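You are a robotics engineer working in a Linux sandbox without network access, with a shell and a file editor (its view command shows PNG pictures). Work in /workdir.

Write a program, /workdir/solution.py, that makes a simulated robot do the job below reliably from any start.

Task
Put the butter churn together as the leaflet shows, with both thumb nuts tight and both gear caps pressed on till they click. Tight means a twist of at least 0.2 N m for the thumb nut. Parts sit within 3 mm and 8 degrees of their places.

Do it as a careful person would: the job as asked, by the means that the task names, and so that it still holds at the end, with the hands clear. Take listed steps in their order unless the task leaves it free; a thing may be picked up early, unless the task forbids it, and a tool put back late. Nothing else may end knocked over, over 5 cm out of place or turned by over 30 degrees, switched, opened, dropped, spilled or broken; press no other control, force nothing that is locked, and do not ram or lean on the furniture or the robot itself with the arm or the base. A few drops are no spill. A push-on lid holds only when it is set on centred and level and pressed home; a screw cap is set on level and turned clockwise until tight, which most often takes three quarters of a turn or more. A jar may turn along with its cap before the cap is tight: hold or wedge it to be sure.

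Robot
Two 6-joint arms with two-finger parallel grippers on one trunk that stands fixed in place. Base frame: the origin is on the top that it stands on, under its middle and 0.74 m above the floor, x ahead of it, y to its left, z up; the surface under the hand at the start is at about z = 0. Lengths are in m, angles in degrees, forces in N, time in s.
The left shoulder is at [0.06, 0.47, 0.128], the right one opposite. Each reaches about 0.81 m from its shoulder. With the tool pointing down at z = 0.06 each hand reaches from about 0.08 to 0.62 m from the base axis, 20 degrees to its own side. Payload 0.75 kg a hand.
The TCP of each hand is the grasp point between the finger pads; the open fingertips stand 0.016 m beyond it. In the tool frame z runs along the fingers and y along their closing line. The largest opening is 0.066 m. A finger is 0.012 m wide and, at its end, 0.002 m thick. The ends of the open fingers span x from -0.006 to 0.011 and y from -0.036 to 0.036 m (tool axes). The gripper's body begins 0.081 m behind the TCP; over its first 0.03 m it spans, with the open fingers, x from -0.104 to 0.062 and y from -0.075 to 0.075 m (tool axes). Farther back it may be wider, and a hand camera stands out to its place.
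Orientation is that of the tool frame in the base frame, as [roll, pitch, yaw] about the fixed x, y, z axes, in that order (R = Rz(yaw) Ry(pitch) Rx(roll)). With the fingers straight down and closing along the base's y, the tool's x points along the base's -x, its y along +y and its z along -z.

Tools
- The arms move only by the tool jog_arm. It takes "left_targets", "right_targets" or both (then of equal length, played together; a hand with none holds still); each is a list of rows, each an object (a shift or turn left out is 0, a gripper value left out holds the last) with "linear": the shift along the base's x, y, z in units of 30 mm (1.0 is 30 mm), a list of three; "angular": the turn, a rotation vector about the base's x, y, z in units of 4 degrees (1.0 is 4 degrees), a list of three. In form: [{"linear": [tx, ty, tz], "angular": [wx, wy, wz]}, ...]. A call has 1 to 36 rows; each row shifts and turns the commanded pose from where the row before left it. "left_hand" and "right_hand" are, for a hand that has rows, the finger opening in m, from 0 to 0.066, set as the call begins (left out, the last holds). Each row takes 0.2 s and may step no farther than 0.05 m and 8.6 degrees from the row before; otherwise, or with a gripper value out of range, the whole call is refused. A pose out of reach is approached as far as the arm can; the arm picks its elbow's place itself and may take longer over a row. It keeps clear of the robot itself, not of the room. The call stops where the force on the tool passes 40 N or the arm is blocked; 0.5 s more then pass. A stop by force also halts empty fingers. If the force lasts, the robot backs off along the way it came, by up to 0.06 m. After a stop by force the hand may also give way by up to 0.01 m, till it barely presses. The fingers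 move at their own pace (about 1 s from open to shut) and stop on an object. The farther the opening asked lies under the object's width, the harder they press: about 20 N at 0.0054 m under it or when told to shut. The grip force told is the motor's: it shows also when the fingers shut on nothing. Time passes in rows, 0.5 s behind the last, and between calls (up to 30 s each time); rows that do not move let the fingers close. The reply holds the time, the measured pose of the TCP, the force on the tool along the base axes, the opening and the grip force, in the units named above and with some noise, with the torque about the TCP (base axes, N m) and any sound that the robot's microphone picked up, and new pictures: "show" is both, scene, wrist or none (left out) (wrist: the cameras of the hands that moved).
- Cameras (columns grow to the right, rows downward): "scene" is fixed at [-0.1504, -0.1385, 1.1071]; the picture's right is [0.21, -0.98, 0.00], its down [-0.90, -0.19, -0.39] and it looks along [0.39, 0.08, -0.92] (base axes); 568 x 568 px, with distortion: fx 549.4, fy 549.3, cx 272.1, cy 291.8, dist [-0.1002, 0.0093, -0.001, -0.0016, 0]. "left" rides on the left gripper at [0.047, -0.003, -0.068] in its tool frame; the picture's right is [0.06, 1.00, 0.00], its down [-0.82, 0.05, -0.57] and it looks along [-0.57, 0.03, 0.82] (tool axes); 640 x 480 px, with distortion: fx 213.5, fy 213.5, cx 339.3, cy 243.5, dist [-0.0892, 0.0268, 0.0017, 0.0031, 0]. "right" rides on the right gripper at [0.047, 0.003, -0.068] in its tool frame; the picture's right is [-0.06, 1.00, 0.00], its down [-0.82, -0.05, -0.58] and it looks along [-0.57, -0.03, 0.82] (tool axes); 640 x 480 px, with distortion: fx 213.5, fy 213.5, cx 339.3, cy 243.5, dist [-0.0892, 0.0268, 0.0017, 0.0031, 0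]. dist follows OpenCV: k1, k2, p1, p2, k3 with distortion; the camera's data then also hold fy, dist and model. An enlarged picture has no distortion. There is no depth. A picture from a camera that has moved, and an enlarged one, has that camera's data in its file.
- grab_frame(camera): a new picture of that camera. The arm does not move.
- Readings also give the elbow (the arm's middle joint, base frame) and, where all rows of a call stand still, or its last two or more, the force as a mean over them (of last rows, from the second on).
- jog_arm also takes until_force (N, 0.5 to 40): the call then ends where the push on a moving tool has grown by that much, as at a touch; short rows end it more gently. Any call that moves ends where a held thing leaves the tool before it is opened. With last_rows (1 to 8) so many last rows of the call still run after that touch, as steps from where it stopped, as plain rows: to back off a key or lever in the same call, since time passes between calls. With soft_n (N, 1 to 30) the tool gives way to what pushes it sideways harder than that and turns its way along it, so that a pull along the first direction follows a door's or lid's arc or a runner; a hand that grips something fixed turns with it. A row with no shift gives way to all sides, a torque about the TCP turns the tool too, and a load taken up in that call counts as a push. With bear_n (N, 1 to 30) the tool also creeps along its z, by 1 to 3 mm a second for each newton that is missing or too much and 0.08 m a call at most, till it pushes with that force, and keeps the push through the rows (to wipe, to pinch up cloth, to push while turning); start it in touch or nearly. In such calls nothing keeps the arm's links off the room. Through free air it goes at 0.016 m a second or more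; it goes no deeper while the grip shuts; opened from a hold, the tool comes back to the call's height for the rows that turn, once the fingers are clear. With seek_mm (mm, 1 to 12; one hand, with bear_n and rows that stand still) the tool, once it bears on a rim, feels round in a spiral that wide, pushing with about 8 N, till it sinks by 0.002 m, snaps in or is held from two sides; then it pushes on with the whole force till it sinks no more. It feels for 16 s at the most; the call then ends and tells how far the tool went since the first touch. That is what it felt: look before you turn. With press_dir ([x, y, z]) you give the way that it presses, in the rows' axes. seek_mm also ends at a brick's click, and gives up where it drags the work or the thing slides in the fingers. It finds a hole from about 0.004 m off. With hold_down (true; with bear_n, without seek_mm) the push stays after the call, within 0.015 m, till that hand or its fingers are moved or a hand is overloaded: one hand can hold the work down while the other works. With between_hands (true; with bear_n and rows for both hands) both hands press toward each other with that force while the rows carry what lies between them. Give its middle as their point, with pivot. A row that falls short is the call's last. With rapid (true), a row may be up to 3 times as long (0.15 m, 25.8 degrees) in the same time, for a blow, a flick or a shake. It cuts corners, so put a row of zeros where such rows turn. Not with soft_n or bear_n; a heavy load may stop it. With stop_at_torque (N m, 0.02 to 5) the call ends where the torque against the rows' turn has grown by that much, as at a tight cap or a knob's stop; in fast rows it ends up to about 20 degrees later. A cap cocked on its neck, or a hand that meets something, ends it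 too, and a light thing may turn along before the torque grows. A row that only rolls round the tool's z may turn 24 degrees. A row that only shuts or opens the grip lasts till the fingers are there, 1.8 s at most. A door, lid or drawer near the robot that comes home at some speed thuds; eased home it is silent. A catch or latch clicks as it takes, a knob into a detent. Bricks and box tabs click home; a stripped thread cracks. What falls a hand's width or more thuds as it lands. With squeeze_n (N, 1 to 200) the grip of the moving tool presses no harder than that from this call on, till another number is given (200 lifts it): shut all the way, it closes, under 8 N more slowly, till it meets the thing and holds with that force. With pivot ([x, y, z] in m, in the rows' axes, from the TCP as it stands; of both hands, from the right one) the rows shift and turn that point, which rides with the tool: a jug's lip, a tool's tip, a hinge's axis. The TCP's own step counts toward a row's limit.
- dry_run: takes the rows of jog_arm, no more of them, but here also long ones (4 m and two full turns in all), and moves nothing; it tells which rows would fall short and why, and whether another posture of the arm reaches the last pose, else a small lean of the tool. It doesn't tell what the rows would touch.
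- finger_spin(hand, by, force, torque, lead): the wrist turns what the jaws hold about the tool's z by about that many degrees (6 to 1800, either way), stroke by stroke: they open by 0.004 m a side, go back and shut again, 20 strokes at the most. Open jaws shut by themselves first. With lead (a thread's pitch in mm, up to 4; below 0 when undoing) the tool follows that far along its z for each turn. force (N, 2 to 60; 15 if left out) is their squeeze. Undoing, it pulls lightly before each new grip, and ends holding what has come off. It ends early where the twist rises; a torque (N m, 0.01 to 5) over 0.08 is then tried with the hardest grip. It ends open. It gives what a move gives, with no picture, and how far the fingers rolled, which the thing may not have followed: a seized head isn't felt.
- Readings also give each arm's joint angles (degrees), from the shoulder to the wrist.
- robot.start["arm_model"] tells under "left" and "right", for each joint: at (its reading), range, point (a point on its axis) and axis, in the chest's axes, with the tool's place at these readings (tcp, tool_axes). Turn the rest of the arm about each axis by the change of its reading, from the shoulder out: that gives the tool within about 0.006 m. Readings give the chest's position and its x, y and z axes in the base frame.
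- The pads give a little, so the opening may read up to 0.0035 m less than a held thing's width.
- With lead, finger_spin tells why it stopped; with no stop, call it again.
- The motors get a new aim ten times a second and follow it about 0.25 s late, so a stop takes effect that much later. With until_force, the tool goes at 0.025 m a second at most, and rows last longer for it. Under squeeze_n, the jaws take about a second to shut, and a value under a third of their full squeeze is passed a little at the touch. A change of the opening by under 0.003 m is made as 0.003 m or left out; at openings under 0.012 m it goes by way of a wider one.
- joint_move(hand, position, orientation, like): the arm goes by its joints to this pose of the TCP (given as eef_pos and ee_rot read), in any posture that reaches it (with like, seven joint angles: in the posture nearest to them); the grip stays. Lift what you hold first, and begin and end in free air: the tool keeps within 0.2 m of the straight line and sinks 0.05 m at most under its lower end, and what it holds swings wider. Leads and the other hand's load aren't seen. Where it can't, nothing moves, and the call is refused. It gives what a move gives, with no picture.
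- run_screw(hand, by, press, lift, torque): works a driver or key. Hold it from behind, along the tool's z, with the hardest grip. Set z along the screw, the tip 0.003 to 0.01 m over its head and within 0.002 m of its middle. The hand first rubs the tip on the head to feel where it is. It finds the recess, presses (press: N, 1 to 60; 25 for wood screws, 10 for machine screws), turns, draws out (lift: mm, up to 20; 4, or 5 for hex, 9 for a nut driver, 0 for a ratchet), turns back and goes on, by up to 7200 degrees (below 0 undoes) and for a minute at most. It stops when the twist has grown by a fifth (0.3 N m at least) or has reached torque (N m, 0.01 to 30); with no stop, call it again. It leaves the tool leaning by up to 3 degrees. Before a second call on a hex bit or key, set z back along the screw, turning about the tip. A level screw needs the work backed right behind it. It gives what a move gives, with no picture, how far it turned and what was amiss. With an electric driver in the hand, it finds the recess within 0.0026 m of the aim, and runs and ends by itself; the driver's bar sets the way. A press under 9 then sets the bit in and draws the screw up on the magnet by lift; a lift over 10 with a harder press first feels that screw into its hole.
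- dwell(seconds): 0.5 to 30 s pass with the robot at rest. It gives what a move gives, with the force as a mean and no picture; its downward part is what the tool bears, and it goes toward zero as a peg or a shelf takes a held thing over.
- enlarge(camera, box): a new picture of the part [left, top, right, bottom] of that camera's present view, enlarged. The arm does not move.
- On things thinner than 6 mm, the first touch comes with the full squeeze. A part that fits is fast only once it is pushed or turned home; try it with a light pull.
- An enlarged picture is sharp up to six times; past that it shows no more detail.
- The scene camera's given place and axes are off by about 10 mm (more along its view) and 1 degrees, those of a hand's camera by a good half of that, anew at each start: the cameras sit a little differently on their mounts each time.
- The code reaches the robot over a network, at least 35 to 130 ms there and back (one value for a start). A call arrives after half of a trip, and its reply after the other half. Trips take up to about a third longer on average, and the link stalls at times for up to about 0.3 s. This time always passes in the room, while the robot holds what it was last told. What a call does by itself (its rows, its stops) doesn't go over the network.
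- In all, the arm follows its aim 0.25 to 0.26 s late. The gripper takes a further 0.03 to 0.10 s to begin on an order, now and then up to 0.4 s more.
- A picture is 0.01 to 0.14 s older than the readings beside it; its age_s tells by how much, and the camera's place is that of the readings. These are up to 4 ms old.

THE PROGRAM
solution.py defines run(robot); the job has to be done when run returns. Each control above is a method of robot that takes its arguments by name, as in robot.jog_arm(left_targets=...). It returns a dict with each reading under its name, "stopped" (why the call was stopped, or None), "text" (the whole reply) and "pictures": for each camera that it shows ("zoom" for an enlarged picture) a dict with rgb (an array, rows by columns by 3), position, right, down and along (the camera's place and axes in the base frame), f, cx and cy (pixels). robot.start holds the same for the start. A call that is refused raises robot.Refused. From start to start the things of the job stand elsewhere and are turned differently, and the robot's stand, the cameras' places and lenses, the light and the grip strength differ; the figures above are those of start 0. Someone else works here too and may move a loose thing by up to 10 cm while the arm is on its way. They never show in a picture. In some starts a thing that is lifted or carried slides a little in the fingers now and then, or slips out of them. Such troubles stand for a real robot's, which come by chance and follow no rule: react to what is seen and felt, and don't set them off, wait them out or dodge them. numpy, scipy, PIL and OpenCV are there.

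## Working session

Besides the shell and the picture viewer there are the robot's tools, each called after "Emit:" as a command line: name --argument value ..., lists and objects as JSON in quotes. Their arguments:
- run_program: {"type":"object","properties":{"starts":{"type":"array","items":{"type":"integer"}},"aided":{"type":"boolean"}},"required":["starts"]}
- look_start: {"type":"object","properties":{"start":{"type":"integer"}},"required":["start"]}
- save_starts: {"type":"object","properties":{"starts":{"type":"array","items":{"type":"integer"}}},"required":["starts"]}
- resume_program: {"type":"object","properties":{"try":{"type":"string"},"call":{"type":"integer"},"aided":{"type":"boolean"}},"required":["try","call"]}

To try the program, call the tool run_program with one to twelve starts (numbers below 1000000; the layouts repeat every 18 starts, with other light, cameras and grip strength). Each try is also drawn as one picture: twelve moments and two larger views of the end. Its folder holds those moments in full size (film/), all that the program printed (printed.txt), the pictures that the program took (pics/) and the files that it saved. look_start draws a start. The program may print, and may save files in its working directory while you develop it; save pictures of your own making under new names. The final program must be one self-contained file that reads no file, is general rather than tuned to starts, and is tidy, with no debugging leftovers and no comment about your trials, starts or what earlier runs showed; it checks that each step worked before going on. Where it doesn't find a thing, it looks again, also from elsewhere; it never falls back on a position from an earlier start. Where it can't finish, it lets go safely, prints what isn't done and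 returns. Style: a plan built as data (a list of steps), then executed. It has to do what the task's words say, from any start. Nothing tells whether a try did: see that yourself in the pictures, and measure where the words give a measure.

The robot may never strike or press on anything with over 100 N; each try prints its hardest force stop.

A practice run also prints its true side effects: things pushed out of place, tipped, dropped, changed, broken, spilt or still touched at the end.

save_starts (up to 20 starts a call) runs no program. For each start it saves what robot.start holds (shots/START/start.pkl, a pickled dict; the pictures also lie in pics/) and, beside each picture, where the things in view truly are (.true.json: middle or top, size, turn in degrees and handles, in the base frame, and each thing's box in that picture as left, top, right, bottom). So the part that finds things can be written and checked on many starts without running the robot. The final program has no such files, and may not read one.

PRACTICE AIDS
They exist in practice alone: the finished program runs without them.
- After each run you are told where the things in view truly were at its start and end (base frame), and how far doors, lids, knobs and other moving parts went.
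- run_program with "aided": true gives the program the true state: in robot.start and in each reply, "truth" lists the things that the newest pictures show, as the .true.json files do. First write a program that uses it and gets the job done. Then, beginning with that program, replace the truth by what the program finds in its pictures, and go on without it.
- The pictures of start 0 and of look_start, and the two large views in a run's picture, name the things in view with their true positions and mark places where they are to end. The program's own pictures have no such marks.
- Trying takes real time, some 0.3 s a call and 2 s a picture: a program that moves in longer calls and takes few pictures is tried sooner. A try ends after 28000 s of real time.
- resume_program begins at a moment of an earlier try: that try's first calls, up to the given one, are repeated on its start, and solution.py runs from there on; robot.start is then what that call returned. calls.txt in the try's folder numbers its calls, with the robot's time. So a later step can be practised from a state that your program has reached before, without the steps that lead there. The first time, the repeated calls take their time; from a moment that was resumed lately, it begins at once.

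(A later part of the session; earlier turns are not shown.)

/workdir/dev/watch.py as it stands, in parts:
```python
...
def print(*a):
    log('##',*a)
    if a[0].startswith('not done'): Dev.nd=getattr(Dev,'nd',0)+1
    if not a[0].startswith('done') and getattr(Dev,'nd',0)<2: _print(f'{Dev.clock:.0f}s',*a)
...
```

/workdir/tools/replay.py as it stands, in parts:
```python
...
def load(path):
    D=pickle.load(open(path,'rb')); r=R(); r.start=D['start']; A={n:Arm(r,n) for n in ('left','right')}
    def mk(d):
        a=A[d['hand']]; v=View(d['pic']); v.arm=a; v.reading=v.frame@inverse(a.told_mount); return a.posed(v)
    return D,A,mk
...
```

```bash
cd /workdir; cat tools/heights.py; cat src/60_scene.py; cat src/30_parts.py
```

```text
exec(open('/workdir/tools/pairs.py').read())
log=lambda *a,**k:None; snap=lambda *a,**k:None
runs=sorted(sum((glob.glob(f'/workdir/runs/{p}') for p in sys.argv[1].split(',')),[]))[int(sys.argv[2])::int(sys.argv[3])]
def aligned(scene,views,screens):
    shape,place=churn_shape(scene),scene.fitted(STAND)[0].place
    out=[]
    for v in views:
        f=fit([v],shape,place,firmness(1.5,0.3,0.02,0.02),(10,7,5,3),screens)
        out.append(v.shifted(place[:3,3]-f.place[:3,3]))
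    return out
def snapz(scene):
    for seat in SEATS:
        t=scene.seated.get(seat)
        if t is not None and t.fitted: t.place[2,3]=seat.place(scene)[2,3]+(6.3 if t.kind is NUT and t.place[2,3]-seat.place(scene)[2,3]>4.5 else 0)
res=[]
for run in runs:
    L=open(run+'/log.txt').read().splitlines(); last=None
    for l in L:
        if 'INSPECT' in l: last=l
        m=re.search(r'CHECKPOINT (\d+)',l)
        if not m: continue
        n=int(m[1]); call=int(last[1:].split()[0]); old=float(re.search(r'height (\S+)',last)[1])
        fs=sorted(glob.glob(f'{run}/dbg/*_{call}_churn-churn.pkl'))
        if len(fs)!=3: continue
        overview,*views=[loadview(f) for f in fs]; row=[old]
        for snapping,align in ((0,1),(1,0),(1,1)):
            scene,_=U(open(f'{run}/state_{n}.pkl','rb')).load(); seat=SEATS[n]; thing=scene.seated[seat]; kind=thing.kind
            if snapping: snapz(scene)
            thing.fitted=False
            def home():
                place = seat.place(scene); return place @ turn(Z, heading(inverse(place) @ thing.place))
            scr=[(kind.shape,shift(z=6*(n in (5,7)))@home())]
            try: measure_churn(scene,[overview,*views],2,10,scr)
            except Lost: row.append(np.nan); continue
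            vs=aligned(scene,views,scr) if align else views
            heights = np.linspace(0, seat.entry, 2 + int(seat.entry / 8))[:3]
            guesses = [guess for height in heights for guess in spun(kind, shift(z=height) @ home())]
            found = measure_fitted(scene, vs, thing, guesses, firmness(1.5, 5, 2, 5), 0)
            row.append(difference(home(), found.place)[2])
        res.append((run[-11:],n,row))
pickle.dump(res,open(f'/tmp/h{sys.argv[2]}.pkl','wb'))


# ---------------------------------------------------------------- the table and the ways over it

@dataclass(eq=False)
class Thing:
    """A part. While an arm holds it, `grip` is its pose in that arm's tool frame and `origin` where it
    lay. It is `seen_by` the arm that has measured it since it was last touched, and `fitted` once
    it has been seen on its seat. A cap has `clicked` once it was heard to go home."""

    kind: Kind
    place: np.ndarray
    grip: np.ndarray = None
    origin: np.ndarray = None
    fitted: bool = False
    clicked: bool = False
    seen_by: Arm = None
    tries: int = 0

    @property
    def middle(self):
        return apply(self.place, self.kind.middle)

    @property
    def tilt(self):
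        return angle_between(self.place[:3, 2], Z)


def placed(frame, balls):
    return np.c_[apply(frame, balls[:, :3]), balls[:, 3]]


BOARD_BALLS = {name: shape.balls() for name, shape in BOARDS.items()}
BOARD_BALLS["dasher board"] = np.vstack([BOARD_BALLS["dasher board"], HOLDER_SHAPE.balls()])
LEAFLET_BALLS = np.array([(0.454 * up + 6, y, 0.891 * up, 8) for up in range(0, 300, 14) for y in range(-210, 211, 15)])
MAST_BALLS = [(0, 0, z, 60 if z < 60 else 35) for z in range(0, 500, 20)]
FOOT_BALLS = [(60 + x, side * 470 + y, z, 10) for side in (1, -1) for radius, z in ((98, 10), (60, 45), (60, 70))
              for x, y in polar(radius, np.arange(0, 360, 8))]


class Scene:
    """What is known of the table: the fixed things, the parts and the arms."""

    def __init__(self, robot):
        self.robot = robot
        self.arms = [Arm(robot, "left"), Arm(robot, "right")]
        self.boards = {}
        self.clutter = np.zeros((0, 4))
        self.things = []
        self.seated = {}
        self.false_hints = []
        self.misses = []
        self.surveys = 0

    def fitted(self, kind=None):
        return [thing for thing in self.things if thing.fitted and kind in (None, thing.kind)]

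    def loose(self, kind):
        return [thing for thing in self.things if thing.kind is kind and thing not in self.seated.values()]

    def doubt(self, kind, arm, tool):
        """A cost for a grip that is like those that have failed."""
        return 4 * sum((other, hand) == (kind, arm) and twist(tried, tool) < 28 for other, hand, tried in self.misses)

    def letdowns(self, kind, point):
        """How often a close look has found no such part at that point."""
        return sum(other is kind and np.linalg.norm(hint - point) < 15 for other, hint in self.false_hints)

    def homeward(self, point):
        """The level direction from the point to the nearer shoulder."""
        return unit(min(((arm.linkage.shoulder - point) * [1, 1, 0] for arm in self.arms), key=np.linalg.norm))

    def obstacles(self, *without):
        boards = [placed(place, BOARD_BALLS[name]) for name, place in self.boards.items()]
        parts = [placed(thing.place, thing.kind.balls) for thing in self.things
                 if thing.grip is None and thing not in without]
        return np.vstack([MAST_BALLS, FOOT_BALLS, self.clutter, *boards, *parts])

    def ground(self, points):
        """The height of the table, board or plate under the points."""
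        heights = np.zeros(np.shape(points)[:-1])
        slabs = [(place, BOARD_SIZES[name], BOARD_HEIGHT) for name, place in self.boards.items()]
        for place, size, top in slabs + [(stand.place, PLATE_SIZE, PLATE_TOP) for stand in self.fitted(STAND)]:
            heights[np.all(np.abs(apply(inverse(place), points)[..., :2]) < np.array(size) / 2, -1)] = top
        return heights

    def rested(self, kind, place):
        """That place raised or lowered till the part touches the ground, if it is near the ground."""
        points = apply(place, kind.balls[:, :3])
        height = np.min(points[:, 2] - kind.balls[:, 3] * (kind is SHAFT) - self.ground(points))
        return shift(z=-height * (height < 12)) @ place

    def room(self, hulls, frame, obstacles):
        """How far those solids are from the nearest obstacle or from the ground."""
        corners = apply(frame, np.vstack([hull.corners for hull in hulls]))
        near = obstacles[np.all((obstacles[:, :3] > corners.min(0) - 70) & (obstacles[:, :3] < corners.max(0) + 70), 1)]
        local = apply(inverse(frame), near[:, :3])
        return min(np.min(corners[:, 2] - self.ground(corners)),
                   *(np.min(hull.distance(local) - near[:, 3], initial=40) for hull in hulls))

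    def body_room(self, arm, tool, obstacles):
        upper, fore, _ = arm.linkage.frames(arm.angles(tool))
        tall = obstacles[obstacles[:, 2] > 90]
        links = [self.room([ARM_LINK], link, tall) for link in (upper, fore)]
        return min(self.room(GRIPPER_BODY, tool, obstacles), *links)

    def travel_room(self, arm, tool, obstacles):
        opening = round(max(arm.opening, arm.jaws))
        rooms = [self.body_room(arm, tool, obstacles), self.room(fingers(opening), tool, obstacles)]
        if arm.load:
            rooms.append(self.room([arm.load.kind.hull], tool @ arm.load.grip, obstacles))
        return min(rooms)

    def route(self, arm, goal):
        """The lowest way to the goal that keeps clear of everything, as legs of joint angles."""
        obstacles = self.obstacles()
        ends = [arm.tool, goal]
        rooms = [self.travel_room(arm, end, obstacles) for end in ends]
        best, best_margin = None, -np.inf
        heights = 0, 80, 120, 160, 200, 240, 280, 310
        for height, inward, ahead in (*product(heights, (0, 90), [0]), *product(heights, [0], [270])):
            high = [arm.raised(shift(max(ahead - end[0, 3], 0) * (ahead > 0)) @ end, height, inward) for end in ends]
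            stops = [arm.angles(end) for end in (ends[0], *high, goal)]
            legs = [arm.sweep(a, b) for a, b in zip(stops, stops[1:]) if np.abs(b - a).max() > 0.01]
            margin = np.inf
            for angles in sum(legs, []):
                tool = arm.linkage.tool(angles + arm.offsets)
                needed = min(25, *(room + 0.2 * gap(tool, end) - 2 for room, end in zip(rooms, ends)))
                margin = min(margin, (self.travel_room(arm, tool, obstacles) - needed) / max(needed, 8))
                if margin < min(best_margin, 0):
                    break
            if margin > best_margin:
                best, best_margin = legs, margin
            if margin >= 0:
                break
        if best_margin < -1:
            raise Setback(f"the {arm.name} arm has no free way")
        return best

    def travel(self, arm, goal, jaws=None):
        """Takes the arm to the goal, once the other arm is out of the way."""
        self.park(self.arms[arm is self.arms[0]])
        self.move(arm, goal, jaws)

    def move(self, arm, goal, jaws=None):
        if jaws is not None:
            arm.jaws = jaws
        for _ in range(3):
            readings = [arm.linkage.tool(angles) for leg in self.route(arm, goal) for angles in leg + leg[-1:]]
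            arm.follow(readings or [arm.reading], jaws)
            if gap(arm.tool, goal) < 25 and twist(arm.tool, goal) < 8:
                return
        raise Setback(f"the {arm.name} arm did not get where it was going")

    def park(self, arm):
        goal = upright((240, np.sign(arm.linkage.shoulder[1]) * 540, 260))
        if gap(arm.tool, goal) > 30:
            self.move(arm, goal, 66)


# ---------------------------------------------------------------- the gripper and the things

FINGER_EDGE = [(15.19, 14.67, -14), (9.15, 1.49, 16), (9.15, -0.08, 16), (-0.85, -0.08, 16), (-11.43, 2.89, -14)]
FINGER = [(16, (-0.85, 9.15), (-0.08, 1.49)), (-14, (-11.43, 15.19), (2.89, 14.67)), (-36, (-20, 20), (5, 25)),
          (-50, (-28, 30), (6, 29)), (-78, (-28, 30), (6, 29))]
GRIPPER_BODY = [Hull([*product((-24, 24), (-77, 77), [-76]), *product((-35, 35), (-77, 77), [-100, -114])]),
                Hull(product((24, 64), (-13, 13), (-100, -68))),
                Hull(product((-118, -35), (-24, 24), (-148, -99))),
                Hull(product((-38, 38), (-38, 38), (-225, -112)))]
PAD, FINGERTIP = np.array([3, 0, 13]), np.array([4.15, 0, 16])
ARM_LINK = Hull(product((-20, 320), (-35, 35), (-35, 35)))


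def finger_points(points, opening):
    return [(np.array(points) + Y * opening / 2) * [1, side, 1] for side in (1, -1)]


@lru_cache(maxsize=None)
def fingers(opening):
    levels = [list(product(xs, ys, [z])) for z, xs, ys in FINGER]
    return [Hull(points) for part in (levels[:3], levels[2:]) for points in finger_points(sum(part, []), opening)]


def finger_edges(opening):
    left, right = finger_points(FINGER_EDGE, opening)
    return Shape(1.0).wire(left).wire(right)


BOARD_HEIGHT = 12.0
BOARD_SIZES = {"dasher board": (260, 240), "lid board": (260, 280)}
BOARDS = {name: Shape(5).prism([rectangle(*size)], 0, BOARD_HEIGHT, 2) for name, size in BOARD_SIZES.items()}
HOLDER, HOLDER_FLOOR = (-85, 75), 16.0
HOLDER_SHAPE = Shape(3).turned([(16, BOARD_HEIGHT), (16, 36)], [(5, HOLDER_FLOOR), (5, 36)], at=HOLDER)

PLATE_SIZE, PLATE_TOP, BEARING_TOP, JAR_TOP, STUD_TOP, POST_SPAN = (200, 140), 17.5, 46.0, 119.2, 144.5, 78.0
LID_LEVEL, LID_THICKNESS, KNOB, AXLE, BOSS_TOP = 121.5, 6.5, (0, -43), (0, 55), 15.3


def stand_shape():
    bearing = Shape(1.5).turned([(12, 24, 0, 0.3), (12, BEARING_TOP, 0.3)], [(4.9, 24), (4.9, BEARING_TOP)])
    stud = [(2.8, JAR_TOP), (2.8, STUD_TOP, 0.8)]
    post = Shape(2).turned([(9, PLATE_TOP), (9, 22.5), (5.4, 22.5), (5.4, JAR_TOP), *stud])
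    jar = Shape(5).turned([(59.8, PLATE_TOP), (59.8, JAR_TOP)], [(56, 24), (56, JAR_TOP)], solid=False)
    plate = Shape(5).prism([rectangle(*PLATE_SIZE)], 0, PLATE_TOP, 2.5)
    return (plate.joined(bearing, weight=2).joined(jar, weight=0.4)
            .joined(post, shift(POST_SPAN)).joined(post, shift(-POST_SPAN)))


def shaft_shape():
    return (Shape(1.5).turned([(4, 0, 1.5), (4, 20), (10.5, 20), (10.5, 24)])
            .prism([rectangle(7.9, 7.9)], 24, 85)
            .turned([(4, 85), (4, 108.6, 0.5)])
            .prism([rectangle(5.3, 5.3)], 108.6, 122)
            .turned([(2.2, 122), (2.2, 130, 1.5)]))


def paddle_shape():
    shape = Shape(2.5).prism([polar(12.1, np.arange(24) * 15), rectangle(8.7, 8.7)[::-1]], 0, 22)
    for quarter in range(4):
        shape = shape.joined(Shape(2.5).prism([rectangle(38, 7) + [27, 0]], 0, 22, 1), turn(Z, 90 * quarter))
    return shape


def spacer_shape():
    return Shape(1.5).turned([(11.4, 0, 0, 0), (12, 0.6), (12, 13.4), (11.4, 14, 0, 0.3)],
                             [(6.2, 0), (6.2, 13), (7.2, 14)])


def lid_shape():
    top = LID_THICKNESS
    shape = Shape(3).turned([(63.25, 0), (63.25, top, 0.7)], [(8.5, 0), (8.5, top - 0.8), (9.3, top)])
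    for x in (77.5, -77.5):
        ear = Shape(2).turned([(13.25, 0), (13.25, top, 0.5)], [(3.7, 0), (3.7, top - 1), (4.7, top)], at=(x, 0))
        shape = shape.joined(ear.prism([rectangle(14, 22.75) + [x - np.sign(x) * 14, 0]], 0, top - 0.3))
    knob = Shape(2).turned([(10, top), (10, top + 8, 0, 0), (11, top + 8, 0, 0), (11, 29.5, 3)], at=KNOB)
    axle = Shape(1).turned([(8, top), (8, BOSS_TOP), (4.9, BOSS_TOP), (4.9, 28, 1), (2.2, 28), (2.2, 36, 1)], at=AXLE)
    return shape.joined(knob).joined(axle)


def nut_shape():
    body, face = (polar(np.tile([radius, radius - 0.85], 24), np.arange(48) * 7.5) for radius in (13.6, 13.05))
    return (Shape(1.5).prism([body], 4.2, 13.35, upright=False, weight=0.7, gap=rectangle(10, 10))
            .prism([face], 13.35, 14, upright=False, foot=0, gap=rectangle(10, 10))
            .turned([(8.5, 0, 0.5), (8.5, 4.2, 0, 0), (7.5, 4.2, 0, 0), (7.5, 14, 0, 0)],
                    [(3.45, 0), (3.45, 13), (4.45, 14)]))


def bushing_shape():
    return Shape(1.5).turned([(8, 0, 0.5), (8, 8.5, 0, 0), (12.5, 8.5), (12.5, 15.5), (12, 16, 0, 0.3)],
                             [(4.3, 0), (4.3, 15.3), (5, 16)])


def wheel_shape():
    teeth = toothed(32, [(37.2, 1.97), (40, 1.66), (42.35, 0.65)])
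    disc = Shape(2.5).prism([teeth, polar(5.3, -np.arange(24) * 15)], 0, 12, upright=False)
    handle = Shape(2).turned([(5.5, 12), (5.5, 17, 0, 0), (8.5, 20, 2), (9.1, 46, 4)], at=(27.5, 0))
    return handle.joined(disc, turn(Z, 360 / 64))


def gear_shape():
    teeth = toothed(12, [(12.2, 1.93), (15.08, 1.54), (17.27, 0.62)])
    return Shape(1.5).prism([teeth, rectangle(5.94, 5.94)[::-1]], 0, 12, upright=False)


def gear_hole_shape():
    shape = Shape(0.5).prism([rectangle(24, 24), rectangle(5.94, 5.94)[::-1]], 0, 12, upright=False)
    shape.edges = shape.edges[np.linalg.norm(shape.edges[:, :2], axis=1) < 6]
    return shape


def cap_shape():
    groove = [(8.5, 8.15, 0, 0.6), (8.25, 8.55, 0, 0), (8.5, 8.95, 0, 0.6)]
    bore = [(3.5, 0, 0, 0.5), (2.3, 1), (2.3, 9, 0, 0), (0, 9, 0, 0), (0, 13.9, 0, 0)]
    return Shape(1.0).turned([(8.5, 0, 0.5), *groove, (8.5, 10.85), (5, 13.9)], bore)


@dataclass(eq=False)
class Kind:
    """A kind of part, with its origin under its middle.

    It fits the same after a turn by `period` degrees (0: any turn), its finest pattern repeats after
    `ripple` degrees, and it may be found tipped by up to `tumble` degrees (90: both faces are alike).
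    It is pinched at `grip`, where it is `width` wide, from one of the `azimuths`.
    """

    name: str
    shape: Shape
    hue: str = "wood"
    period: float = 0
    ripple: float = 0
    tumble: float = 180
    grip: tuple = (0, 0, 7)
    width: float = 0
    azimuths: tuple = tuple(range(0, 360, 15))

    def __post_init__(self):
        self.balls = self.shape.balls()
        rims = self.shape.edges[self.shape.edges[:, 6:12].any(1)]
        points, roundings = rims[:, :3], rims[:, 12:13]
        self.height = np.max(points[:, 2:] + roundings)
        self.radius = np.linalg.norm(points[:, :2], axis=1).max()
        self.middle = self.height / 2 * Z
        self.size = np.hypot(self.radius, self.height / 2)
        directions = unit(list(product((-2, -1, 0, 1, 2), (-2, -1, 0, 1, 2), (-2, 0, 2))))
        farthest = np.argmax(points @ directions.T + roundings, 0)
        self.hull = Hull(points[farthest] + roundings[farthest] * directions)

    def turned(self, axes):
        """The part after that turn about its middle."""
        return pose(self.middle) @ axes @ pose(-self.middle)

    def alike(self, place, reference):
        """Of the places that look the same as that one, the nearest to the reference."""
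        if self.tumble == 90 and place[:3, 2] @ reference[:3, 2] < 0:
            place = place @ self.turned(turn(X, 180))
        spin, step = heading(inverse(place) @ reference), self.period or self.ripple
        return place @ turn(Z, step * round(spin / step) if step else spin)


STAND = Kind("stand", stand_shape(), period=180, ripple=180)
JAR_BALLS = [(*polar(58.3, angle), z, 2) for angle in range(0, 360, 8) for z in (45, 70, 95)]
STAND.balls = np.vstack([STAND.balls, JAR_BALLS])
SHAFT = Kind("shaft", shaft_shape(), period=90, ripple=90, grip=(0, 0, 102), width=8)
PADDLE = Kind("paddle", paddle_shape(), period=90, ripple=90, tumble=90, grip=(0, 0, 17), width=24.2,
              azimuths=(45, 135, 225, 315))
SPACER = Kind("spacer", spacer_shape(), "blue", tumble=90, width=24)
LID = Kind("lid", lid_shape(), "red", period=360, ripple=360, tumble=20, grip=(*KNOB, 18), width=22,
           azimuths=(240, 255, 270, 285, 300))
NUT = Kind("thumb nut", nut_shape(), "brass", ripple=15, grip=(0, 0, 6), width=26.5)
BUSHING = Kind("bushing", bushing_shape(), "white", grip=(0, 0, 13), width=25)
WHEEL = Kind("crank wheel", wheel_shape(), "white", period=360, ripple=11.25, tumble=20, grip=(27.5, 0, 30), width=18,
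             azimuths=tuple(range(-90, 105, 15)))
GEAR = Kind("small gear", gear_shape(), "brass", period=90, ripple=30, tumble=90, grip=(0, 0, 6.5), width=33.5,
            azimuths=tuple(range(15, 360, 30)))
CAP = Kind("gear cap", cap_shape(), "green", grip=(0, 0, 6.5), width=17)
GEAR_HOLE = gear_hole_shape()
LOOKALIKES = (NUT, GEAR, BUSHING)
```

```bash
cd /workdir; cat src/80_hands.py; cat src/00_head.py; cat src/40_arm.py
```

```text
# ---------------------------------------------------------------- taking and setting down

class Descent:
    """Lowers a tool on the plumb line through its goal. The arm is soft, so it has met something
    when it falls behind its command and reads more than the force of its own friction."""

    def __init__(self, arm, goal):
        self.arm, self.goal = arm, goal
        self.behind = self.friction = 0.0

    @property
    def height(self):
        return self.arm.tool[2, 3] - self.goal[2, 3]

    @property
    def astray(self):
        return np.linalg.norm(self.arm.tool[:2, 3] - self.goal[:2, 3])

    @property
    def push(self):
        return self.arm.force[2] - self.friction

    def step(self, down, steering):
        before, miss = self.height, change(self.arm.tool, self.goal)
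        self.arm.nudge(np.r_[steering * miss[:2], -down], 0.5 * miss[3:] * (steering > 0))
        self.behind = max(0.0, self.behind + down - (before - self.height))
        if before - self.height > 0.7 * down > 1:
            self.friction = np.clip(self.arm.force[2], 0, 6)
        if np.linalg.norm(self.arm.force) > 25:
            self.arm.nudge(0.6 * self.arm.force)
            raise Setback(f"the {self.arm.name} hand has met something")

    def approach(self, height, within):
        """Comes down through free air to that height, and at most `within` mm off the line."""
        for retreat in (10, 10, 0):
            for _ in range(16):
                room = self.height - height
                if room < 1.5 and self.astray < within or room < -1:
                    break
                self.step(np.clip(room / (1.5 if self.astray < within else 3), 0, 10), 0.6)
            self.behind = 0.0
            if self.astray < within + 4 * (not retreat):
                return self.arm.relax()
            self.arm.nudge(retreat * Z)
        raise Setback(f"the {self.arm.name} hand does not get above its goal")

    def sink(self, height, stride=3.0, patience=8.0):
        """Goes on down to that height; False if something stops the tool first."""
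        while self.height > height + 0.4:
            if self.push > patience or self.behind > (patience if self.push > 2 else 12):
                return False
            self.step(np.clip(self.height - height + 0.5, 1.5, stride), 0.5 * (self.push < 2.5))
            self.behind *= 0.9
        return True

    def wiggle(self, point, degrees):
        """Turns to and fro about the plumb line through that point, and keeps the push meanwhile."""
        arm, before = self.arm, self.height
        arm.follow([arm.told(pose(point) @ turn(Z, degrees * np.sin(phase)) @ pose(-point) @ arm.tool)
                    for phase in np.linspace(0, 2 * np.pi, 21)[1:]])
        self.behind = max(0.0, self.behind - (before - self.height))

    def ease(self, extra=0.0):
        self.arm.nudge((self.behind + extra) * Z)
        self.behind = 0.0


def headroom(thing):
    """How far above its grip the tool has to be for the fingertips to clear the part."""
    return apply(thing.place, thing.kind.hull.corners)[:, 2].max() + 8 - apply(thing.place, thing.kind.grip)[2]


def overlooking(point):
    return [upright(point, azimuth, lean) for azimuth in range(-180, 180, 20) for lean in (0, 20, 40)]


def look_at(scene, thing, way):
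    """Looks closely at a loose part, if there is a way to take it then from above that grip."""
    if way.arm:
        arm, hover = way.arm, shift(z=headroom(thing) + 20) @ thing.place @ inverse(way.grip)
    else:
        arm, hover = Planner(scene, thing).best_pose(overlooking(thing.middle + (thing.kind.size + 45) * Z), 0, 66)
    scene.travel(arm, hover, 66)
    measure_loose(scene, arm, thing, hover)


def sight_posts(scene, lid, way):
    """The lid will hide the posts from the camera, so its hand measures them beforehand, from where
    it is to set the lid on."""
    arm, stand, screens = way.arm, scene.fitted(STAND)[0], [(LID.shape, lid.place)]
    hover = arm.raised(way.end @ inverse(way.grip), max(churn_top(scene) + 40, lid.middle[2] + 60))
    scene.travel(arm, hover, 66)
    overview = arm.picture(apply(stand.place, 100 * Z), 110)
    measure_churn(scene, [overview], 2, 15, screens)
    studs = apply(stand.place, [(x, 0, STUD_TOP - 5) for x in (POST_SPAN, -POST_SPAN)])
    views = stereo(scene, arm, hover, churn_shape(scene), stand.place, studs, 32)
    measure_churn(scene, [overview, *views], 1, 6, screens)


def lift_clear(scene, arm):
    """Lifts the held part straight up, off any guide that it may be on."""
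    thing = arm.load
    corners, obstacles = apply(arm.tool @ thing.grip, thing.kind.hull.corners), scene.obstacles()
    below = np.linalg.norm(obstacles[:, :2] - corners[:, :2].mean(0), axis=1) < thing.kind.radius
    rise = np.max(obstacles[below, 2], initial=0) + 15 - corners[:, 2].min()
    arm.go(shift(z=np.clip(rise, 20, 140)) @ arm.tool, 8)


def take(scene, thing, way):
    """Pinches the part and lifts it."""
    arm, tool, rise = way.arm, thing.place @ inverse(way.grip), headroom(thing)
    scene.misses.append((thing.kind, arm, tool))
    scene.travel(arm, shift(z=rise + 16) @ tool, way.jaws)
    thing.seen_by = None
    descent = Descent(arm, tool)
    descent.approach(rise, 1.5)
    if not descent.sink(-0.2, 6) and descent.height > 2.5:
        raise Setback(f"the fingers met something beside the {thing.kind.name}")
    descent.ease()
    thing.origin, thing.grip, arm.load = thing.place, inverse(arm.tool) @ thing.place, thing
    arm.grip(0)
    if not measure_load(arm):
        let_go(arm, arm.tool[2, 3] + rise + 16)
        raise Setback(f"the {thing.kind.name} cannot be made out in the fingers")
    lift_clear(scene, arm)


def let_go(arm, height):
    """Opens the fingers a little and draws them straight up to that height."""
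    width = arm.load.kind.width if arm.load else arm.opening
    arm.unload()
    arm.grip(width + 8)
    arm.go(shift(z=max(height - arm.tool[2, 3], 10)) @ arm.tool, 12)


def set_down(scene, arm, end, within=np.inf):
    """Sets the held part down and lets go; False if it is stopped more than `within` mm too high."""
    scene.travel(arm, shift(z=42) @ end @ inverse(arm.load.grip))
    for offset in ((0, 0), *polar(2, np.arange(4) * 90)):
        measure_load(arm)
        descent = Descent(arm, shift(*offset) @ end @ inverse(arm.load.grip))
        descent.approach(24, 1.2)
        descent.sink(6, 4)
        descent.sink(-8, patience=5)
        if descent.height < within:
            descent.ease()
            let_go(arm, arm.tool[2, 3] + 35)
            return True
        descent.ease(16)
    return False


def set_down_at_once(arm):
    """Lowers the held part where the hand is, till it rests on something, and lets go."""
    descent = Descent(arm, shift(z=-arm.tool[2, 3]) @ arm.tool)
    descent.sink(0, 5)
    descent.ease()
    let_go(arm, arm.tool[2, 3] + 40)


def put_aside(scene, arm, seat):
    """Puts the held part back where it stood or, if it did not stand or has slid, on a bare spot."""
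    lift_clear(scene, arm)
    thing, place = arm.load, seat.place(scene)
    planner, home = Planner(scene, thing), thing.origin
    stood = angle_between(home[:3, 2], Z) < 8 and home[2, 3] < PLATE_TOP + 5
    if stood and planner.best_end(arm, thing.grip, [(0, home, 30)])[0] < np.inf and set_down(scene, arm, home, 9):
        return
    for spot in planner.spots(place):
        cost, end = planner.best_end(arm, thing.grip, planner.ends_anyhow(spot, place, thing.grip))
        if cost < np.inf and arm.reaches(end @ inverse(thing.grip)):
            break
    else:
        end = home
    set_down(scene, arm, end)


def fetch(scene, seat):
    """Takes a part for that seat in a grip that suits it, setting it down on the way where that
    helps. Gives the arm that holds it."""
    place = seat.place(scene)
    thing = min(scene.loose(seat.kind), key=lambda thing: gap(thing.place, place) + 1000 * thing.tries)
    thing.tries += 1
    sighted = [None]
    for _ in range(14):
        way = Planner(scene, thing).plan(seat)
        if thing.kind is LID and way.direct and way.arm not in sighted:
            sight_posts(scene, thing, way)
            sighted, thing.seen_by = [None, way.arm], None
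        elif thing.seen_by is None or way.arm not in (thing.seen_by, None):
            look_at(scene, thing, way)
        elif way.arm:
            take(scene, thing, way)
            if way.direct:
                return way.arm
            set_down(scene, way.arm, way.end)
            scene.misses.pop()
        else:
            break
    thing.seen_by = None
    raise Setback(f"no hand can bring the {thing.kind.name} to its place")
"""Assembles the butter churn as its leaflet shows.

Lengths are in mm and poses are 4 x 4 matrices. Every part has an edge model that is fitted to
enlarged pictures of the hand cameras: where it lies, how it sits in the fingers and whether it
has gone home. The job itself is the list PLAN at the end of the file.
"""
from contextlib import suppress
from copy import copy
from dataclasses import dataclass
from functools import lru_cache, partial
from itertools import combinations, islice, product

import cv2
import numpy as np
from scipy.spatial import ConvexHull
from scipy.spatial.transform import Rotation

cv2.setNumThreads(1)


class Setback(Exception):
    """Something did not go as planned, and the step has to be begun anew."""


class Lost(Setback):
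    """A thing is not where it was thought to be, so the table has to be searched again."""


class Doubt(Setback):
    """A fastening looks right, but the hand has not felt or heard that it holds."""


# ---------------------------------------------------------------- poses

X, Y, Z = np.eye(3)


def unit(v):
    v = np.asarray(v, float)
    return v / np.maximum(np.linalg.norm(v, axis=-1, keepdims=True), 1e-12)


def limited(v, length):
    return unit(v) * min(np.linalg.norm(v), length)


def rotation(vector):
    """The rotation matrix of a rotation vector in radians."""
    return cv2.Rodrigues(np.asarray(vector, float))[0]


def rotation_vector(matrix):
    return Rotation.from_matrix(matrix[:3, :3]).as_rotvec()


def pose(position=(0, 0, 0), axes=None):
    result = np.eye(4)
    result[:3, 3] = position
    if axes is not None:
        result[:3, :3] = axes[:3, :3]
    return result


def shift(x=0.0, y=0.0, z=0.0):
    return pose((x, y, z))


def turn(axis, degrees):
    return pose(axes=rotation(unit(axis) * np.radians(degrees)))


def inverse(frame):
    return np.linalg.inv(frame)


def apply(frame, points):
    return np.asarray(points, float) @ frame[:3, :3].T + frame[:3, 3]


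def moved(frame, step):
    """The frame after a step (shift, rotation vector) in its own axes."""
    return frame @ pose(step[:3], rotation(step[3:]))


def difference(frame, other):
    """The step in the frame's own axes that leads to the other frame."""
    relative = inverse(frame) @ other
    return np.r_[relative[:3, 3], rotation_vector(relative)]


def angle_between(a, b):
    return np.degrees(np.arccos(np.clip(unit(a) @ unit(b), -1, 1)))


def swing(a, b):
    """The smallest turn that takes direction a to direction b."""
    axis = np.cross(a, b)
    return turn(axis if np.linalg.norm(axis) > 1e-9 else X, angle_between(a, b))


def heading(frame):
    return np.degrees(np.arctan2(frame[1, 0] - frame[0, 1], frame[0, 0] + frame[1, 1]))


def wrapped(degrees, period=360.0):
    return (degrees + period / 2) % period - period / 2


def polar(radius, degrees):
    angle = np.radians(degrees)
    return np.stack(np.broadcast_arrays(radius * np.cos(angle), radius * np.sin(angle)), -1)


# ---------------------------------------------------------------- arms

ELBOW_ROOM = 566


class Linkage:
    """An arm's geometry. Its six angles, in degrees, are waist, shoulder and elbow, then roll,
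    pitch and spin of the wrist; all are zero when the arm points straight ahead."""

    TOOL = pose(axes=np.array([[0, 0, 1.0], [0, 1, 0], [-1, 0, 0]]))

    def __init__(self, model, chest_height):
        points = np.array(model["point"]) * 1000
        tcp = np.array(model["tcp"]) * 1000
        self.shoulder = points[1] + chest_height * Z
        self.upper, self.fore, self.hand = np.linalg.norm(np.diff([*points[[1, 3, 5]], tcp], axis=0), axis=1)
        start = self.angles(pose(tcp + chest_height * Z, np.array(model["tool_axes"]).T))
        real = [0, 1, 3, 4, 5, 6]
        self.limits = np.array(model["range"])[real]
        self.limits[1:3] += (start - np.array(model["at"])[real])[1:3, None]
        self.limits[4, 1] -= 5

    def frames(self, angles):
        """The frames of upper arm, forearm and tool."""
        upper = pose(self.shoulder) @ turn(Z, angles[0]) @ turn(Y, angles[1])
        fore = upper @ shift(x=self.upper) @ turn(Y, angles[2]) @ turn(X, angles[3])
        wrist = fore @ shift(x=self.fore) @ turn(Y, angles[4]) @ turn(X, angles[5])
        return upper, fore, wrist @ shift(x=self.hand) @ self.TOOL

    def tool(self, angles):
        return self.frames(angles)[2]

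    def angles(self, tool):
        x, y, z = tool[:3, 3] - self.hand * tool[:3, 2] - self.shoulder
        bend = np.arccos(np.clip((x * x + y * y + z * z - self.upper ** 2 - self.fore ** 2)
                                 / (2 * self.upper * self.fore), -1, 1))
        rise = (np.arctan2(z, np.hypot(x, y))
                + np.arctan2(self.fore * np.sin(bend), self.upper + self.fore * np.cos(bend)))
        waist = np.arctan2(y, x)
        rest = (rotation(waist * Z) @ rotation((bend - rise) * Y)).T @ tool[:3, :3] @ self.TOOL[:3, :3].T
        return np.degrees([waist, -rise, bend, np.arctan2(rest[1, 0], -rest[2, 0]),
                           np.arccos(np.clip(rest[0, 0], -1, 1)), np.arctan2(rest[0, 1], rest[0, 2])])

    def slack(self, angles):
        """About how many degrees the arm is from a joint's end, from full stretch, from a straight
        wrist, and from an elbow that sticks out over the table's end."""
        elbow = self.shoulder[1] + self.upper * np.cos(np.radians(angles[1])) * np.sin(np.radians(angles[0]))
        return min(np.min(angles - self.limits[:, 0]), np.min(self.limits[:, 1] - angles),
                   (angles[2] - 20) / 2, angles[4] - 12, 100 - abs(angles[3]), (ELBOW_ROOM - abs(elbow)) / 4)


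class Arm:
    """One arm with its hand camera. Poses are true ones unless they are called readings; `aim` is
    the direction that the fingers are told to have."""

    SAG = 1.35

    def __init__(self, robot, name):
        self.robot, self.name = robot, name
        self.linkage = Linkage(robot.start["arm_model"][name], round(1000 * robot.start["chest position"][2]))
        self.offsets = np.zeros(6)
        self.flange = np.eye(4)
        self.lens = View(robot.start["pictures"][name])
        self.clicks = 0
        self.note(robot.start)
        self.mount = self.told_mount = inverse(self.reading) @ self.lens.frame
        self.mount_score = 0.0
        self.aim = self.unsagged()
        self.jaws = self.opening
        self.load = None

    def note(self, reply):
        axes = Rotation.from_euler("xyz", reply[f"{self.name}_ee_rot"], degrees=True).as_matrix()
        self.reading = pose(1000 * np.array(reply[f"{self.name}_eef_pos"]), axes)
        self.force = np.array(reply[f"{self.name}_wrist_force"])
        self.opening = 1000 * reply[f"{self.name}_opening"]
        return self.listen(reply)

    def listen(self, reply):
        heard = [line for line in reply["text"].splitlines() if line.startswith("heard")]
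        self.clicks += any("click" in line or "snap" in line for line in heard)
        return reply

    def unsagged(self):
        """The direction that the fingers would have if the joints did not give under the arm's weight."""
        hinge = np.cross(Z, self.reading[:3, 3] - self.linkage.shoulder)
        return apply(turn(hinge, -self.SAG), self.reading[:3, 2])

    def unload(self):
        if self.load:
            self.load.place = self.tool @ self.load.grip
            self.load.grip = self.load = None

    def true(self, reading):
        return self.linkage.tool(self.linkage.angles(reading) + self.offsets) @ self.flange

    def angles(self, tool):
        """The angles that the motors read when the tool truly is at that pose."""
        return self.linkage.angles(tool @ inverse(self.flange)) - self.offsets

    def told(self, tool):
        return self.linkage.tool(self.angles(tool))

    @property
    def tool(self):
        return self.true(self.reading)

    def slack(self, tool):
        return self.linkage.slack(self.angles(tool))

    def reaches(self, tool):
        """Whether the arm can take that pose; close to its own base the robot is asked, with a margin."""
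        slack = self.slack(tool)
        if slack < 2 or self.angles(tool)[2] < 130:
            return slack >= 2
        inward = unit((self.linkage.shoulder - tool[:3, 3]) * [1, 1, 0])
        here, there = self.linkage.angles(self.reading), self.angles(pose(10 * inward - 6 * Z) @ tool)
        stops = [self.linkage.tool(here + share * (there - here)) for share in np.linspace(0, 1, 7)]
        steps = [change(*pair) for pair in zip(stops, stops[1:])]
        return "fall short" not in self.robot.dry_run(**{f"{self.name}_targets": as_rows(steps)})["text"]

    def raised(self, tool, height, inward=0.0):
        """That pose at least so high, and drawn toward the shoulder as asked or as reach demands."""
        home = (self.linkage.shoulder - tool[:3, 3]) * [1, 1, 0]
        inward = min(inward, max(np.linalg.norm(home) - 220, 0))
        for extra in range(0, 200, 10):
            result = pose(max(height - tool[2, 3], 0) * Z + (inward + extra) * unit(home)) @ tool
            if self.slack(result) > min(3, self.slack(tool) - 0.01):
                return result
        return tool

    def sweep(self, first, last):
        """Joint angles from first to last, in steps that a row can take."""
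        shares = np.linspace(0, 1, 7)
        tools = [self.linkage.tool(first + share * (last - first)) for share in shares]
        count = int(6 * max(max(gap(a, b) / 36, twist(a, b) / 7.5) for a, b in zip(tools, tools[1:]))) + 1
        return [first + (last - first) * (i + 1) / count for i in range(count)]

    def play(self, steps, jaws=None, **options):
        """Moves the command by the steps, one for each row: a shift and a rotation vector in base
        axes. Tells whether the rows were ended by the twist that was asked for."""
        if jaws is not None:
            self.jaws = float(np.clip(jaws, 0, 66))
            options[f"{self.name}_hand"] = self.jaws / 1000
        for batch in np.split(np.array(steps), range(36, len(steps), 36)):
            reply = self.note(self.robot.jog_arm(**{f"{self.name}_targets": as_rows(batch)}, **options))
            if reply["stopped"] or "out of reach" in reply["text"]:
                return self.ended_early(reply["stopped"] or "")
            for step in batch:
                self.aim = rotation(step[3:]) @ self.aim
        return False

    def ended_early(self, reason):
        self.aim = self.unsagged()
        twisted, slipped = "the torque grew" in reason, "left the tool" in reason
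        if slipped and self.load:
            self.unload()
            raise Lost(f"a part slipped out of the {self.name} hand")
        if reason and not twisted and not slipped:
            raise Setback(f"the {self.name} arm was stopped: {reason}")
        return twisted

    def follow(self, readings, jaws=None):
        self.play([change(*pair) for pair in zip([self.reading] + readings, readings)], jaws)

    def go(self, goal, stride):
        """Moves straight toward the goal, by as much as the tool is short of it."""
        self.follow(between(self.reading, self.told(goal), stride))

    def nudge(self, way, spin=(0, 0, 0)):
        self.play([np.r_[limited(way, 40), limited(spin, np.radians(5))]])

    def relax(self):
        """Takes back the sideways pull that was needed to overcome the joints' friction."""
        self.nudge(limited(0.5 * self.force * [1, 1, 0], 3.5))

    def settle(self, goal, within):
        """Works the tool through the joints' friction to a goal close by."""
        for _ in range(8):
            if gap(self.tool, goal) > within:
                self.nudge(*np.split(0.8 * change(self.tool, goal), 2))
        self.relax()

    def back_off(self):
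        """Takes a push away, till the tool begins to rise."""
        height = self.reading[2, 3]
        for _ in range(12):
            if self.reading[2, 3] < height + 3:
                self.nudge(10 * Z)

    @property
    def spin(self):
        return self.linkage.angles(self.reading)[5]

    def roll(self, degrees, stride, way=(0, 0, 0), **options):
        """Turns the hand about its own axis, clockwise as seen from the wrist, and shifts it meanwhile."""
        count = int(abs(degrees) / stride) + 1
        return self.play([np.r_[way, self.aim * np.radians(degrees)] / count] * count, **options)

    def hold(self, rows, **options):
        self.play(np.zeros((rows, 6)), **options)

    def grip(self, jaws):
        """Opens or shuts the fingers and waits for them."""
        self.hold(2 + int(abs(jaws - self.opening) / 15), jaws=jaws)

    def picture(self, around=None, radius=0.0):
        """A new picture, if asked enlarged to a ball round that point."""
        if around is None:
            picture = self.listen(self.robot.grab_frame(camera=self.name))["pictures"][self.name]
        else:
            self.lens.frame = self.tool @ self.mount
            half = np.clip(radius * self.lens.scale(around), 40, 230) * np.array([4 / 3, 1])
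            size = np.array([self.lens.width, self.lens.height])
            middle = np.clip(self.lens.project(around), half, size - half)
            box = np.r_[middle - half, middle + half].round().astype(int).tolist()
            picture = self.listen(self.robot.enlarge(camera=self.name, box=box))["pictures"]["zoom"]
        view = View(picture)
        view.arm, view.reading = self, view.frame @ inverse(self.told_mount)
        view.screens = self.screens(self.posed(view).tool)
        return view

    def survey_picture(self):
        """A new picture of the whole view, with the fingers marked on it."""
        view = self.picture()
        view.cover(fingers(round(self.opening)), view.tool)
        view.screens = view.screens[len(fingers(0)):]
        return view

    def screens(self, tool):
        """What rides with the hand and hides things from its camera."""
        load = [(self.load.kind.shape, tool @ self.load.grip)] if self.load else []
        return [(finger, tool) for finger in fingers(round(self.opening))] + load

    def foreseen(self, tool):
        """The camera's view from that pose, without a picture."""
        view = copy(self.lens)
        view.frame, view.screens = tool @ self.mount, self.screens(tool)
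        return view

    def posed(self, view):
        view.tool = self.true(view.reading)
        view.frame = view.tool @ self.mount
        return view


def as_rows(steps):
    return [{"linear": (step[:3] / 30).tolist(), "angular": (np.degrees(step[3:]) / 4).tolist()}
            for step in np.array(steps)]


def gap(first, second):
    return np.linalg.norm(first[:3, 3] - second[:3, 3])


def twist(first, second):
    """The angle of the turn from one pose to another."""
    return np.degrees(np.linalg.norm(change(first, second)[3:]))


def change(start, end):
    """The shift and the rotation vector, in base axes, from one pose to another."""
    return np.r_[end[:3, 3] - start[:3, 3], rotation_vector(end[:3, :3] @ start[:3, :3].T)]


def between(start, end, stride):
    """Poses along the straight way, the end included."""
    way, spin = np.split(change(start, end), 2)
    count = int(max(gap(start, end) / stride, twist(start, end) / 7)) + 1
    return [pose(start[:3, 3] + share * way, rotation(share * spin) @ start[:3, :3])
            for share in np.arange(1, count + 1) / count]


def upright(position, azimuth=0.0, lean=0.0):
    """A tool pose with the fingers down. The camera looks toward the azimuth; a lean tips the
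    fingers that way too."""
    return pose(position) @ turn(Z, azimuth) @ turn(Y, 180 - lean)
```

```bash
cd /workdir; python3 - <<'E'
import pickle,numpy as np
res=pickle.load(open('/tmp/h0.pkl','rb'))+pickle.load(open('/tmp/h1.pkl','rb'))
np.set_printoptions(precision=1,suppress=True,linewidth=200)
for n in range(16):
    r=np.array([x[2] for x in res if x[1]==n])
    if len(r): print(n,len(r),'old',np.sort(r[:,0]),'snap',np.sort(r[:,2]))
E
grep -h "bushing" runs/03[02]*/log.txt runs/02[69]*/log.txt | grep -i "sink\|INSPECT" | head -60 | cut -c1-160
```

```text
1 10 old [-0.7 -0.6 -0.6 -0.6 -0.5 -0.4 -0.4 -0.4 -0.3  0.1] snap [-0.4 -0.3 -0.2 -0.   0.   0.1  0.2  0.2  0.4  0.5]
2 10 old [-0.7 -0.3 -0.   0.2  0.2  0.3  0.3  0.3  0.4  0.6] snap [-0.4  0.5  0.5  0.5  0.6  0.6  0.6  0.7  0.9  1.1]
3 10 old [-0.7 -0.6 -0.3 -0.3 -0.2 -0.2 -0.1  0.   0.2  0.6] snap [0.  0.2 0.2 0.2 0.2 0.2 0.6 0.6 0.7 1. ]
4 10 old [0.4 0.5 0.6 0.7 0.7 0.9 1.  1.4 1.9 2.3] snap [0.3 0.4 0.5 0.6 0.6 0.8 0.9 1.4 2.  2.3]
5 10 old [5.6 6.  6.3 6.6 6.7 6.8 6.9 7.1 7.3 9.1] snap [5.2 5.2 5.2 5.5 6.  6.1 6.1 6.2 6.2 7.2]
6 10 old [-0.1 -0.   0.3  0.4  0.7  0.8  1.   1.4  2.1  2.5] snap [-1.  -1.  -0.9 -0.8 -0.7 -0.6  0.3  0.8  0.9  1.1]
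7 10 old [6.  6.4 6.5 6.7 6.8 7.5 7.8 8.1 8.2 9.6] snap [5.6 5.6 5.8 6.  6.  6.4 6.7 7.1 7.2 7.2]
8 10 old [-0.1  0.3  0.5  0.8  1.3  1.4  1.5  1.7  2.2  3.6] snap [-1.2 -0.4 -0.2 -0.1  0.   0.2  0.4  0.4  0.5  0.7]
9 10 old [0.2 0.4 0.6 0.6 1.3 1.4 1.7 2.7 3.9 5. ] snap [0.4 0.7 0.7 1.  1.4 1.4 1.6 2.2 2.2 5. ]
10 10 old [-0.2  0.4  0.4  0.4  0.5  1.   1.1  1.1  2.   2.3] snap [0.4 0.8 0.9 1.  1.  1.1 1.1 1.2 1.2 1.4]
11 10 old [-1.4 -1.2 -1.  -0.9 -0.8 -0.8 -0.8 -0.7 -0.4  0.4] snap [-1.6 -1.4 -1.4 -1.3 -1.1 -1.1 -1.1 -0.9 -0.9 -0.7]
12 10 old [0.2 0.5 0.5 1.2 1.4 1.7 1.9 2.6 3.1 3.8] snap [0.8 1.5 1.5 1.9 1.9 1.9 2.  2.4 2.5 3.1]
13 10 old [0.2 0.5 0.5 0.6 0.6 0.6 1.  1.5 2.5 2.8] snap [0.1 0.4 0.5 0.5 0.6 1.  1.2 1.4 1.6 2. ]
14 10 old [0.  0.3 0.6 0.6 0.8 0.8 1.5 1.5 1.5 1.9] snap [-0.   0.5  0.7  1.2  1.3  1.5  1.6  1.7  1.8  1.8]
15 10 old [0.2 0.3 0.3 0.3 0.4 0.5 0.6 0.6 0.8 1. ] snap [0.2 0.3 0.3 0.3 0.4 0.4 0.5 0.5 0.7 1.5]
[915 1096s]   INSPECT bushing height 0.1 miss [ 0.2 -0.2  0.1] TRUE [268.  15. 126.] foot 119 yaw 59 tilt 0 TRUE [268.  16.  72.] foot 0 yaw -94 tilt 0
[1297 1684s]   INSPECT bushing height 0.0 miss [ 0.1 -0.4  0. ] TRUE [319. -49. 126.] foot 119 yaw 111 tilt 0 TRUE [319. -50.  72.] foot 0 yaw -82 tilt 0
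[925 1163s]   INSPECT bushing height 1.4 miss [ 0.5 -0.9  1.4] TRUE [328.   7. 128.] foot 120 yaw -70 tilt 0 TRUE [328.   7.  72.] foot 0 yaw -96 tilt 0
[994 1224s]   INSPECT bushing height -0.2 miss [-0.1 -0.2 -0.2] TRUE [ 315. -140.  126.] foot 119 yaw -38 tilt 0 TRUE [ 315. -140.   72.] foot 0 yaw -91 tilt 0
[921 1155s]   INSPECT bushing height 2.1 miss [-0.7 -0.8  2.1] TRUE [321.  -8. 126.] foot 119 yaw -121 tilt 0 TRUE [322.  -7.  72.] foot 0 yaw -100 tilt 0
[1159 1503s]   INSPECT bushing height -0.3 miss [ 0.9  0.8 -0.3] TRUE [ 298. -146.  126.] foot 119 yaw -99 tilt 0 TRUE [ 299. -147.   72.] foot 0 yaw -92 tilt 0
[903 1217s]   INSPECT bushing height 2.0 miss [ 0.  -0.7  2. ] TRUE [320. -38. 126.] foot 119 yaw -79 tilt 0 TRUE [320. -38.  72.] foot 0 yaw -91 tilt 0
[956 1220s]   INSPECT bushing height 1.4 miss [-0.3 -0.   1.4] TRUE [316. -21. 126.] foot 119 yaw -152 tilt 0 TRUE [316. -21.  72.] foot 0 yaw -97 tilt 0
[975 1283s]   INSPECT bushing height 0.4 miss [ 0.4 -0.7  0.4] TRUE [325. -49. 126.] foot 119 yaw 121 tilt 0 TRUE [325. -49.  72.] foot 0 yaw -87 tilt 0
[996 1123s]   INSPECT bushing height 5.0 miss [-0.4 -0.3  5. ] TRUE [293.   0. 130.] foot 122 yaw -146 tilt 2 TRUE [293.   1.  72.] foot 0 yaw -93 tilt 0
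[1083 1472s]   INSPECT bushing height 0.2 miss [ 0.3 -0.3  0.2] TRUE [313. -44. 126.] foot 119 yaw -92 tilt 0 TRUE [313. -44.  72.] foot 0 yaw -92 tilt 0
[1011 1210s]   INSPECT bushing height 0.6 miss [1.2 0.  0.6] TRUE [270.   6. 126.] foot 119 yaw -25 tilt 0 TRUE [271.   7.  72.] foot 0 yaw -82 tilt 0
[1096 1424s]   INSPECT bushing height 0.6 miss [0.  0.  0.6] TRUE [ 311. -141.  126.] foot 119 yaw -43 tilt 0 TRUE [ 311. -140.   72.] foot 0 yaw -91 tilt 0
[1028 1212s]   INSPECT bushing height 3.9 miss [-0.3 -0.6  3.9] TRUE [293.  -2. 127.] foot 119 yaw -143 tilt 0 TRUE [293.  -2.  72.] foot 0 yaw -90 tilt 0
[1154 1420s]   INSPECT bushing height 2.7 miss [ 0.3 -0.5  2.7] TRUE [318.  -6. 126.] foot 119 yaw -120 tilt 0 TRUE [318.  -5.  72.] foot 0 yaw -94 tilt 0
[1086 1469s]   INSPECT bushing height 1.3 miss [ 1.2 -0.1  1.3] TRUE [ 312. -151.  126.] foot 118 yaw -102 tilt 0 TRUE [ 312. -151.   72.] foot 0 yaw -89 tilt 0
[939 1178s]   INSPECT bushing height 1.4 miss [ 0.5 -0.6  1.4] TRUE [319. -42. 126.] foot 119 yaw -80 tilt 0 TRUE [319. -42.  72.] foot 0 yaw -89 tilt 0
[982 1211s]   INSPECT bushing height 1.7 miss [-0.  -0.9  1.7] TRUE [319. -38. 126.] foot 119 yaw 145 tilt 0 TRUE [318. -37.  72.] foot 0 yaw -90 tilt 0
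[1069 1544s]   INSPECT bushing height 2.5 miss [-0.1 -0.9  2.5] TRUE [327. -48. 126.] foot 118 yaw 122 tilt 0 TRUE [327. -48.  72.] foot 0 yaw -88 tilt 0
[799 1031s]   INSPECT bushing height 0.6 miss [ 0.6 -0.1  0.6] TRUE [ 349. -237.  126.] foot 119 yaw 158 tilt 0 TRUE [ 349. -237.   72.] foot 0 yaw -90 tilt 0
[1018 1475s]   INSPECT bushing height -0.1 miss [ 1.  -0.3 -0.1] TRUE [273. -55. 126.] foot 119 yaw 155 tilt 0 TRUE [273. -55.  72.] foot 0 yaw -86 tilt 0
[1158 1220s]   INSPECT bushing height 3.5 miss [ 0.  -0.5  3.5] TRUE [301. -55. 126.] foot 119 yaw -120 tilt 0 TRUE [301. -54.  72.] foot 0 yaw -79 tilt 0
[1217 1294s]   INSPECT bushing height 1.5 miss [0.8 1.8 1.5] TRUE [301. -55. 126.] foot 119 yaw -123 tilt 0 TRUE [301. -54.  72.] foot 0 yaw -79 tilt 0
[858 1022s]   INSPECT bushing height -0.1 miss [ 0.5 -0.3 -0.1] TRUE [325. -47. 126.] foot 118 yaw 95 tilt 0 TRUE [324. -47.  72.] foot 0 yaw -84 tilt 0
[800 1063s]   INSPECT bushing height 1.0 miss [0.1 0.1 1. ] TRUE [320.  -7. 126.] foot 119 yaw -69 tilt 0 TRUE [321.  -7.  72.] foot 0 yaw -95 tilt 0
[960 1183s]   INSPECT bushing height 0.2 miss [ 0.2 -0.2  0.2] TRUE [ 314. -141.  126.] foot 119 yaw -14 tilt 0 TRUE [ 314. -140.   72.] foot 0 yaw -90 tilt 0
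[961 1270s]   INSPECT bushing height 0.3 miss [1.1 0.3 0.3] TRUE [ 311. -151.  126.] foot 119 yaw -110 tilt 0 TRUE [ 311. -151.   72.] foot 0 yaw -91 tilt 0
[907 1127s]   INSPECT bushing height 0.7 miss [ 0.7 -0.6  0.7] TRUE [261.   2. 126.] foot 119 yaw -20 tilt 0 TRUE [261.   2.  72.] foot 0 yaw -87 tilt 0
[1012 1305s]   INSPECT bushing height -0.1 miss [ 0.6 -0.1 -0.1] TRUE [327. -43. 126.] foot 119 yaw -39 tilt 0 TRUE [327. -43.  72.] foot 0 yaw -94 tilt 0
[878 1143s]   INSPECT bushing height 2.3 miss [-0.7  1.   2.3] TRUE [313. -32. 126.] foot 119 yaw 134 tilt 0 TRUE [313. -32.  72.] foot 0 yaw -91 tilt 0
[1035 1322s]   INSPECT bushing height 0.2 miss [-0.1 -0.5  0.2] TRUE [264.  14. 126.] foot 119 yaw -58 tilt 0 TRUE [263.  14.  72.] foot 0 yaw -98 tilt 0
[1007 1155s]   INSPECT bushing height 2.1 miss [ 0.4 -0.8  2.1] TRUE [289.   5. 126.] foot 119 yaw 60 tilt 0 TRUE [289.   5.  72.] foot 0 yaw -92 tilt 0
[943 1125s]   INSPECT bushing height 1.0 miss [-0.  -0.7  1. ] TRUE [270.   7. 126.] foot 119 yaw 165 tilt 0 TRUE [269.   7.  72.] foot 0 yaw -87 tilt 0
[894 1010s]   INSPECT bushing height 0.7 miss [-0.8 -0.5  0.7] TRUE [294.  -2. 126.] foot 119 yaw -157 tilt 0 TRUE [294.  -1.  72.] foot 0 yaw -92 tilt 0
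[1080 1445s]   INSPECT bushing height 1.6 miss [ 0.7 -0.3  1.6] TRUE [312.  -8. 126.] foot 119 yaw -115 tilt 0 TRUE [313.  -8.  72.] foot 0 yaw -96 tilt 0
[895 1139s]   INSPECT bushing height 2.7 miss [-0.7  0.3  2.7] TRUE [322. -42. 128.] foot 120 yaw -69 tilt 1 TRUE [322. -41.  72.] foot 0 yaw -93 tilt 0
[1019 1302s]   INSPECT bushing height 1.7 miss [-0.3  1.   1.7] TRUE [324. -30. 126.] foot 119 yaw -131 tilt 0 TRUE [324. -30.  72.] foot 0 yaw -94 tilt 0
```

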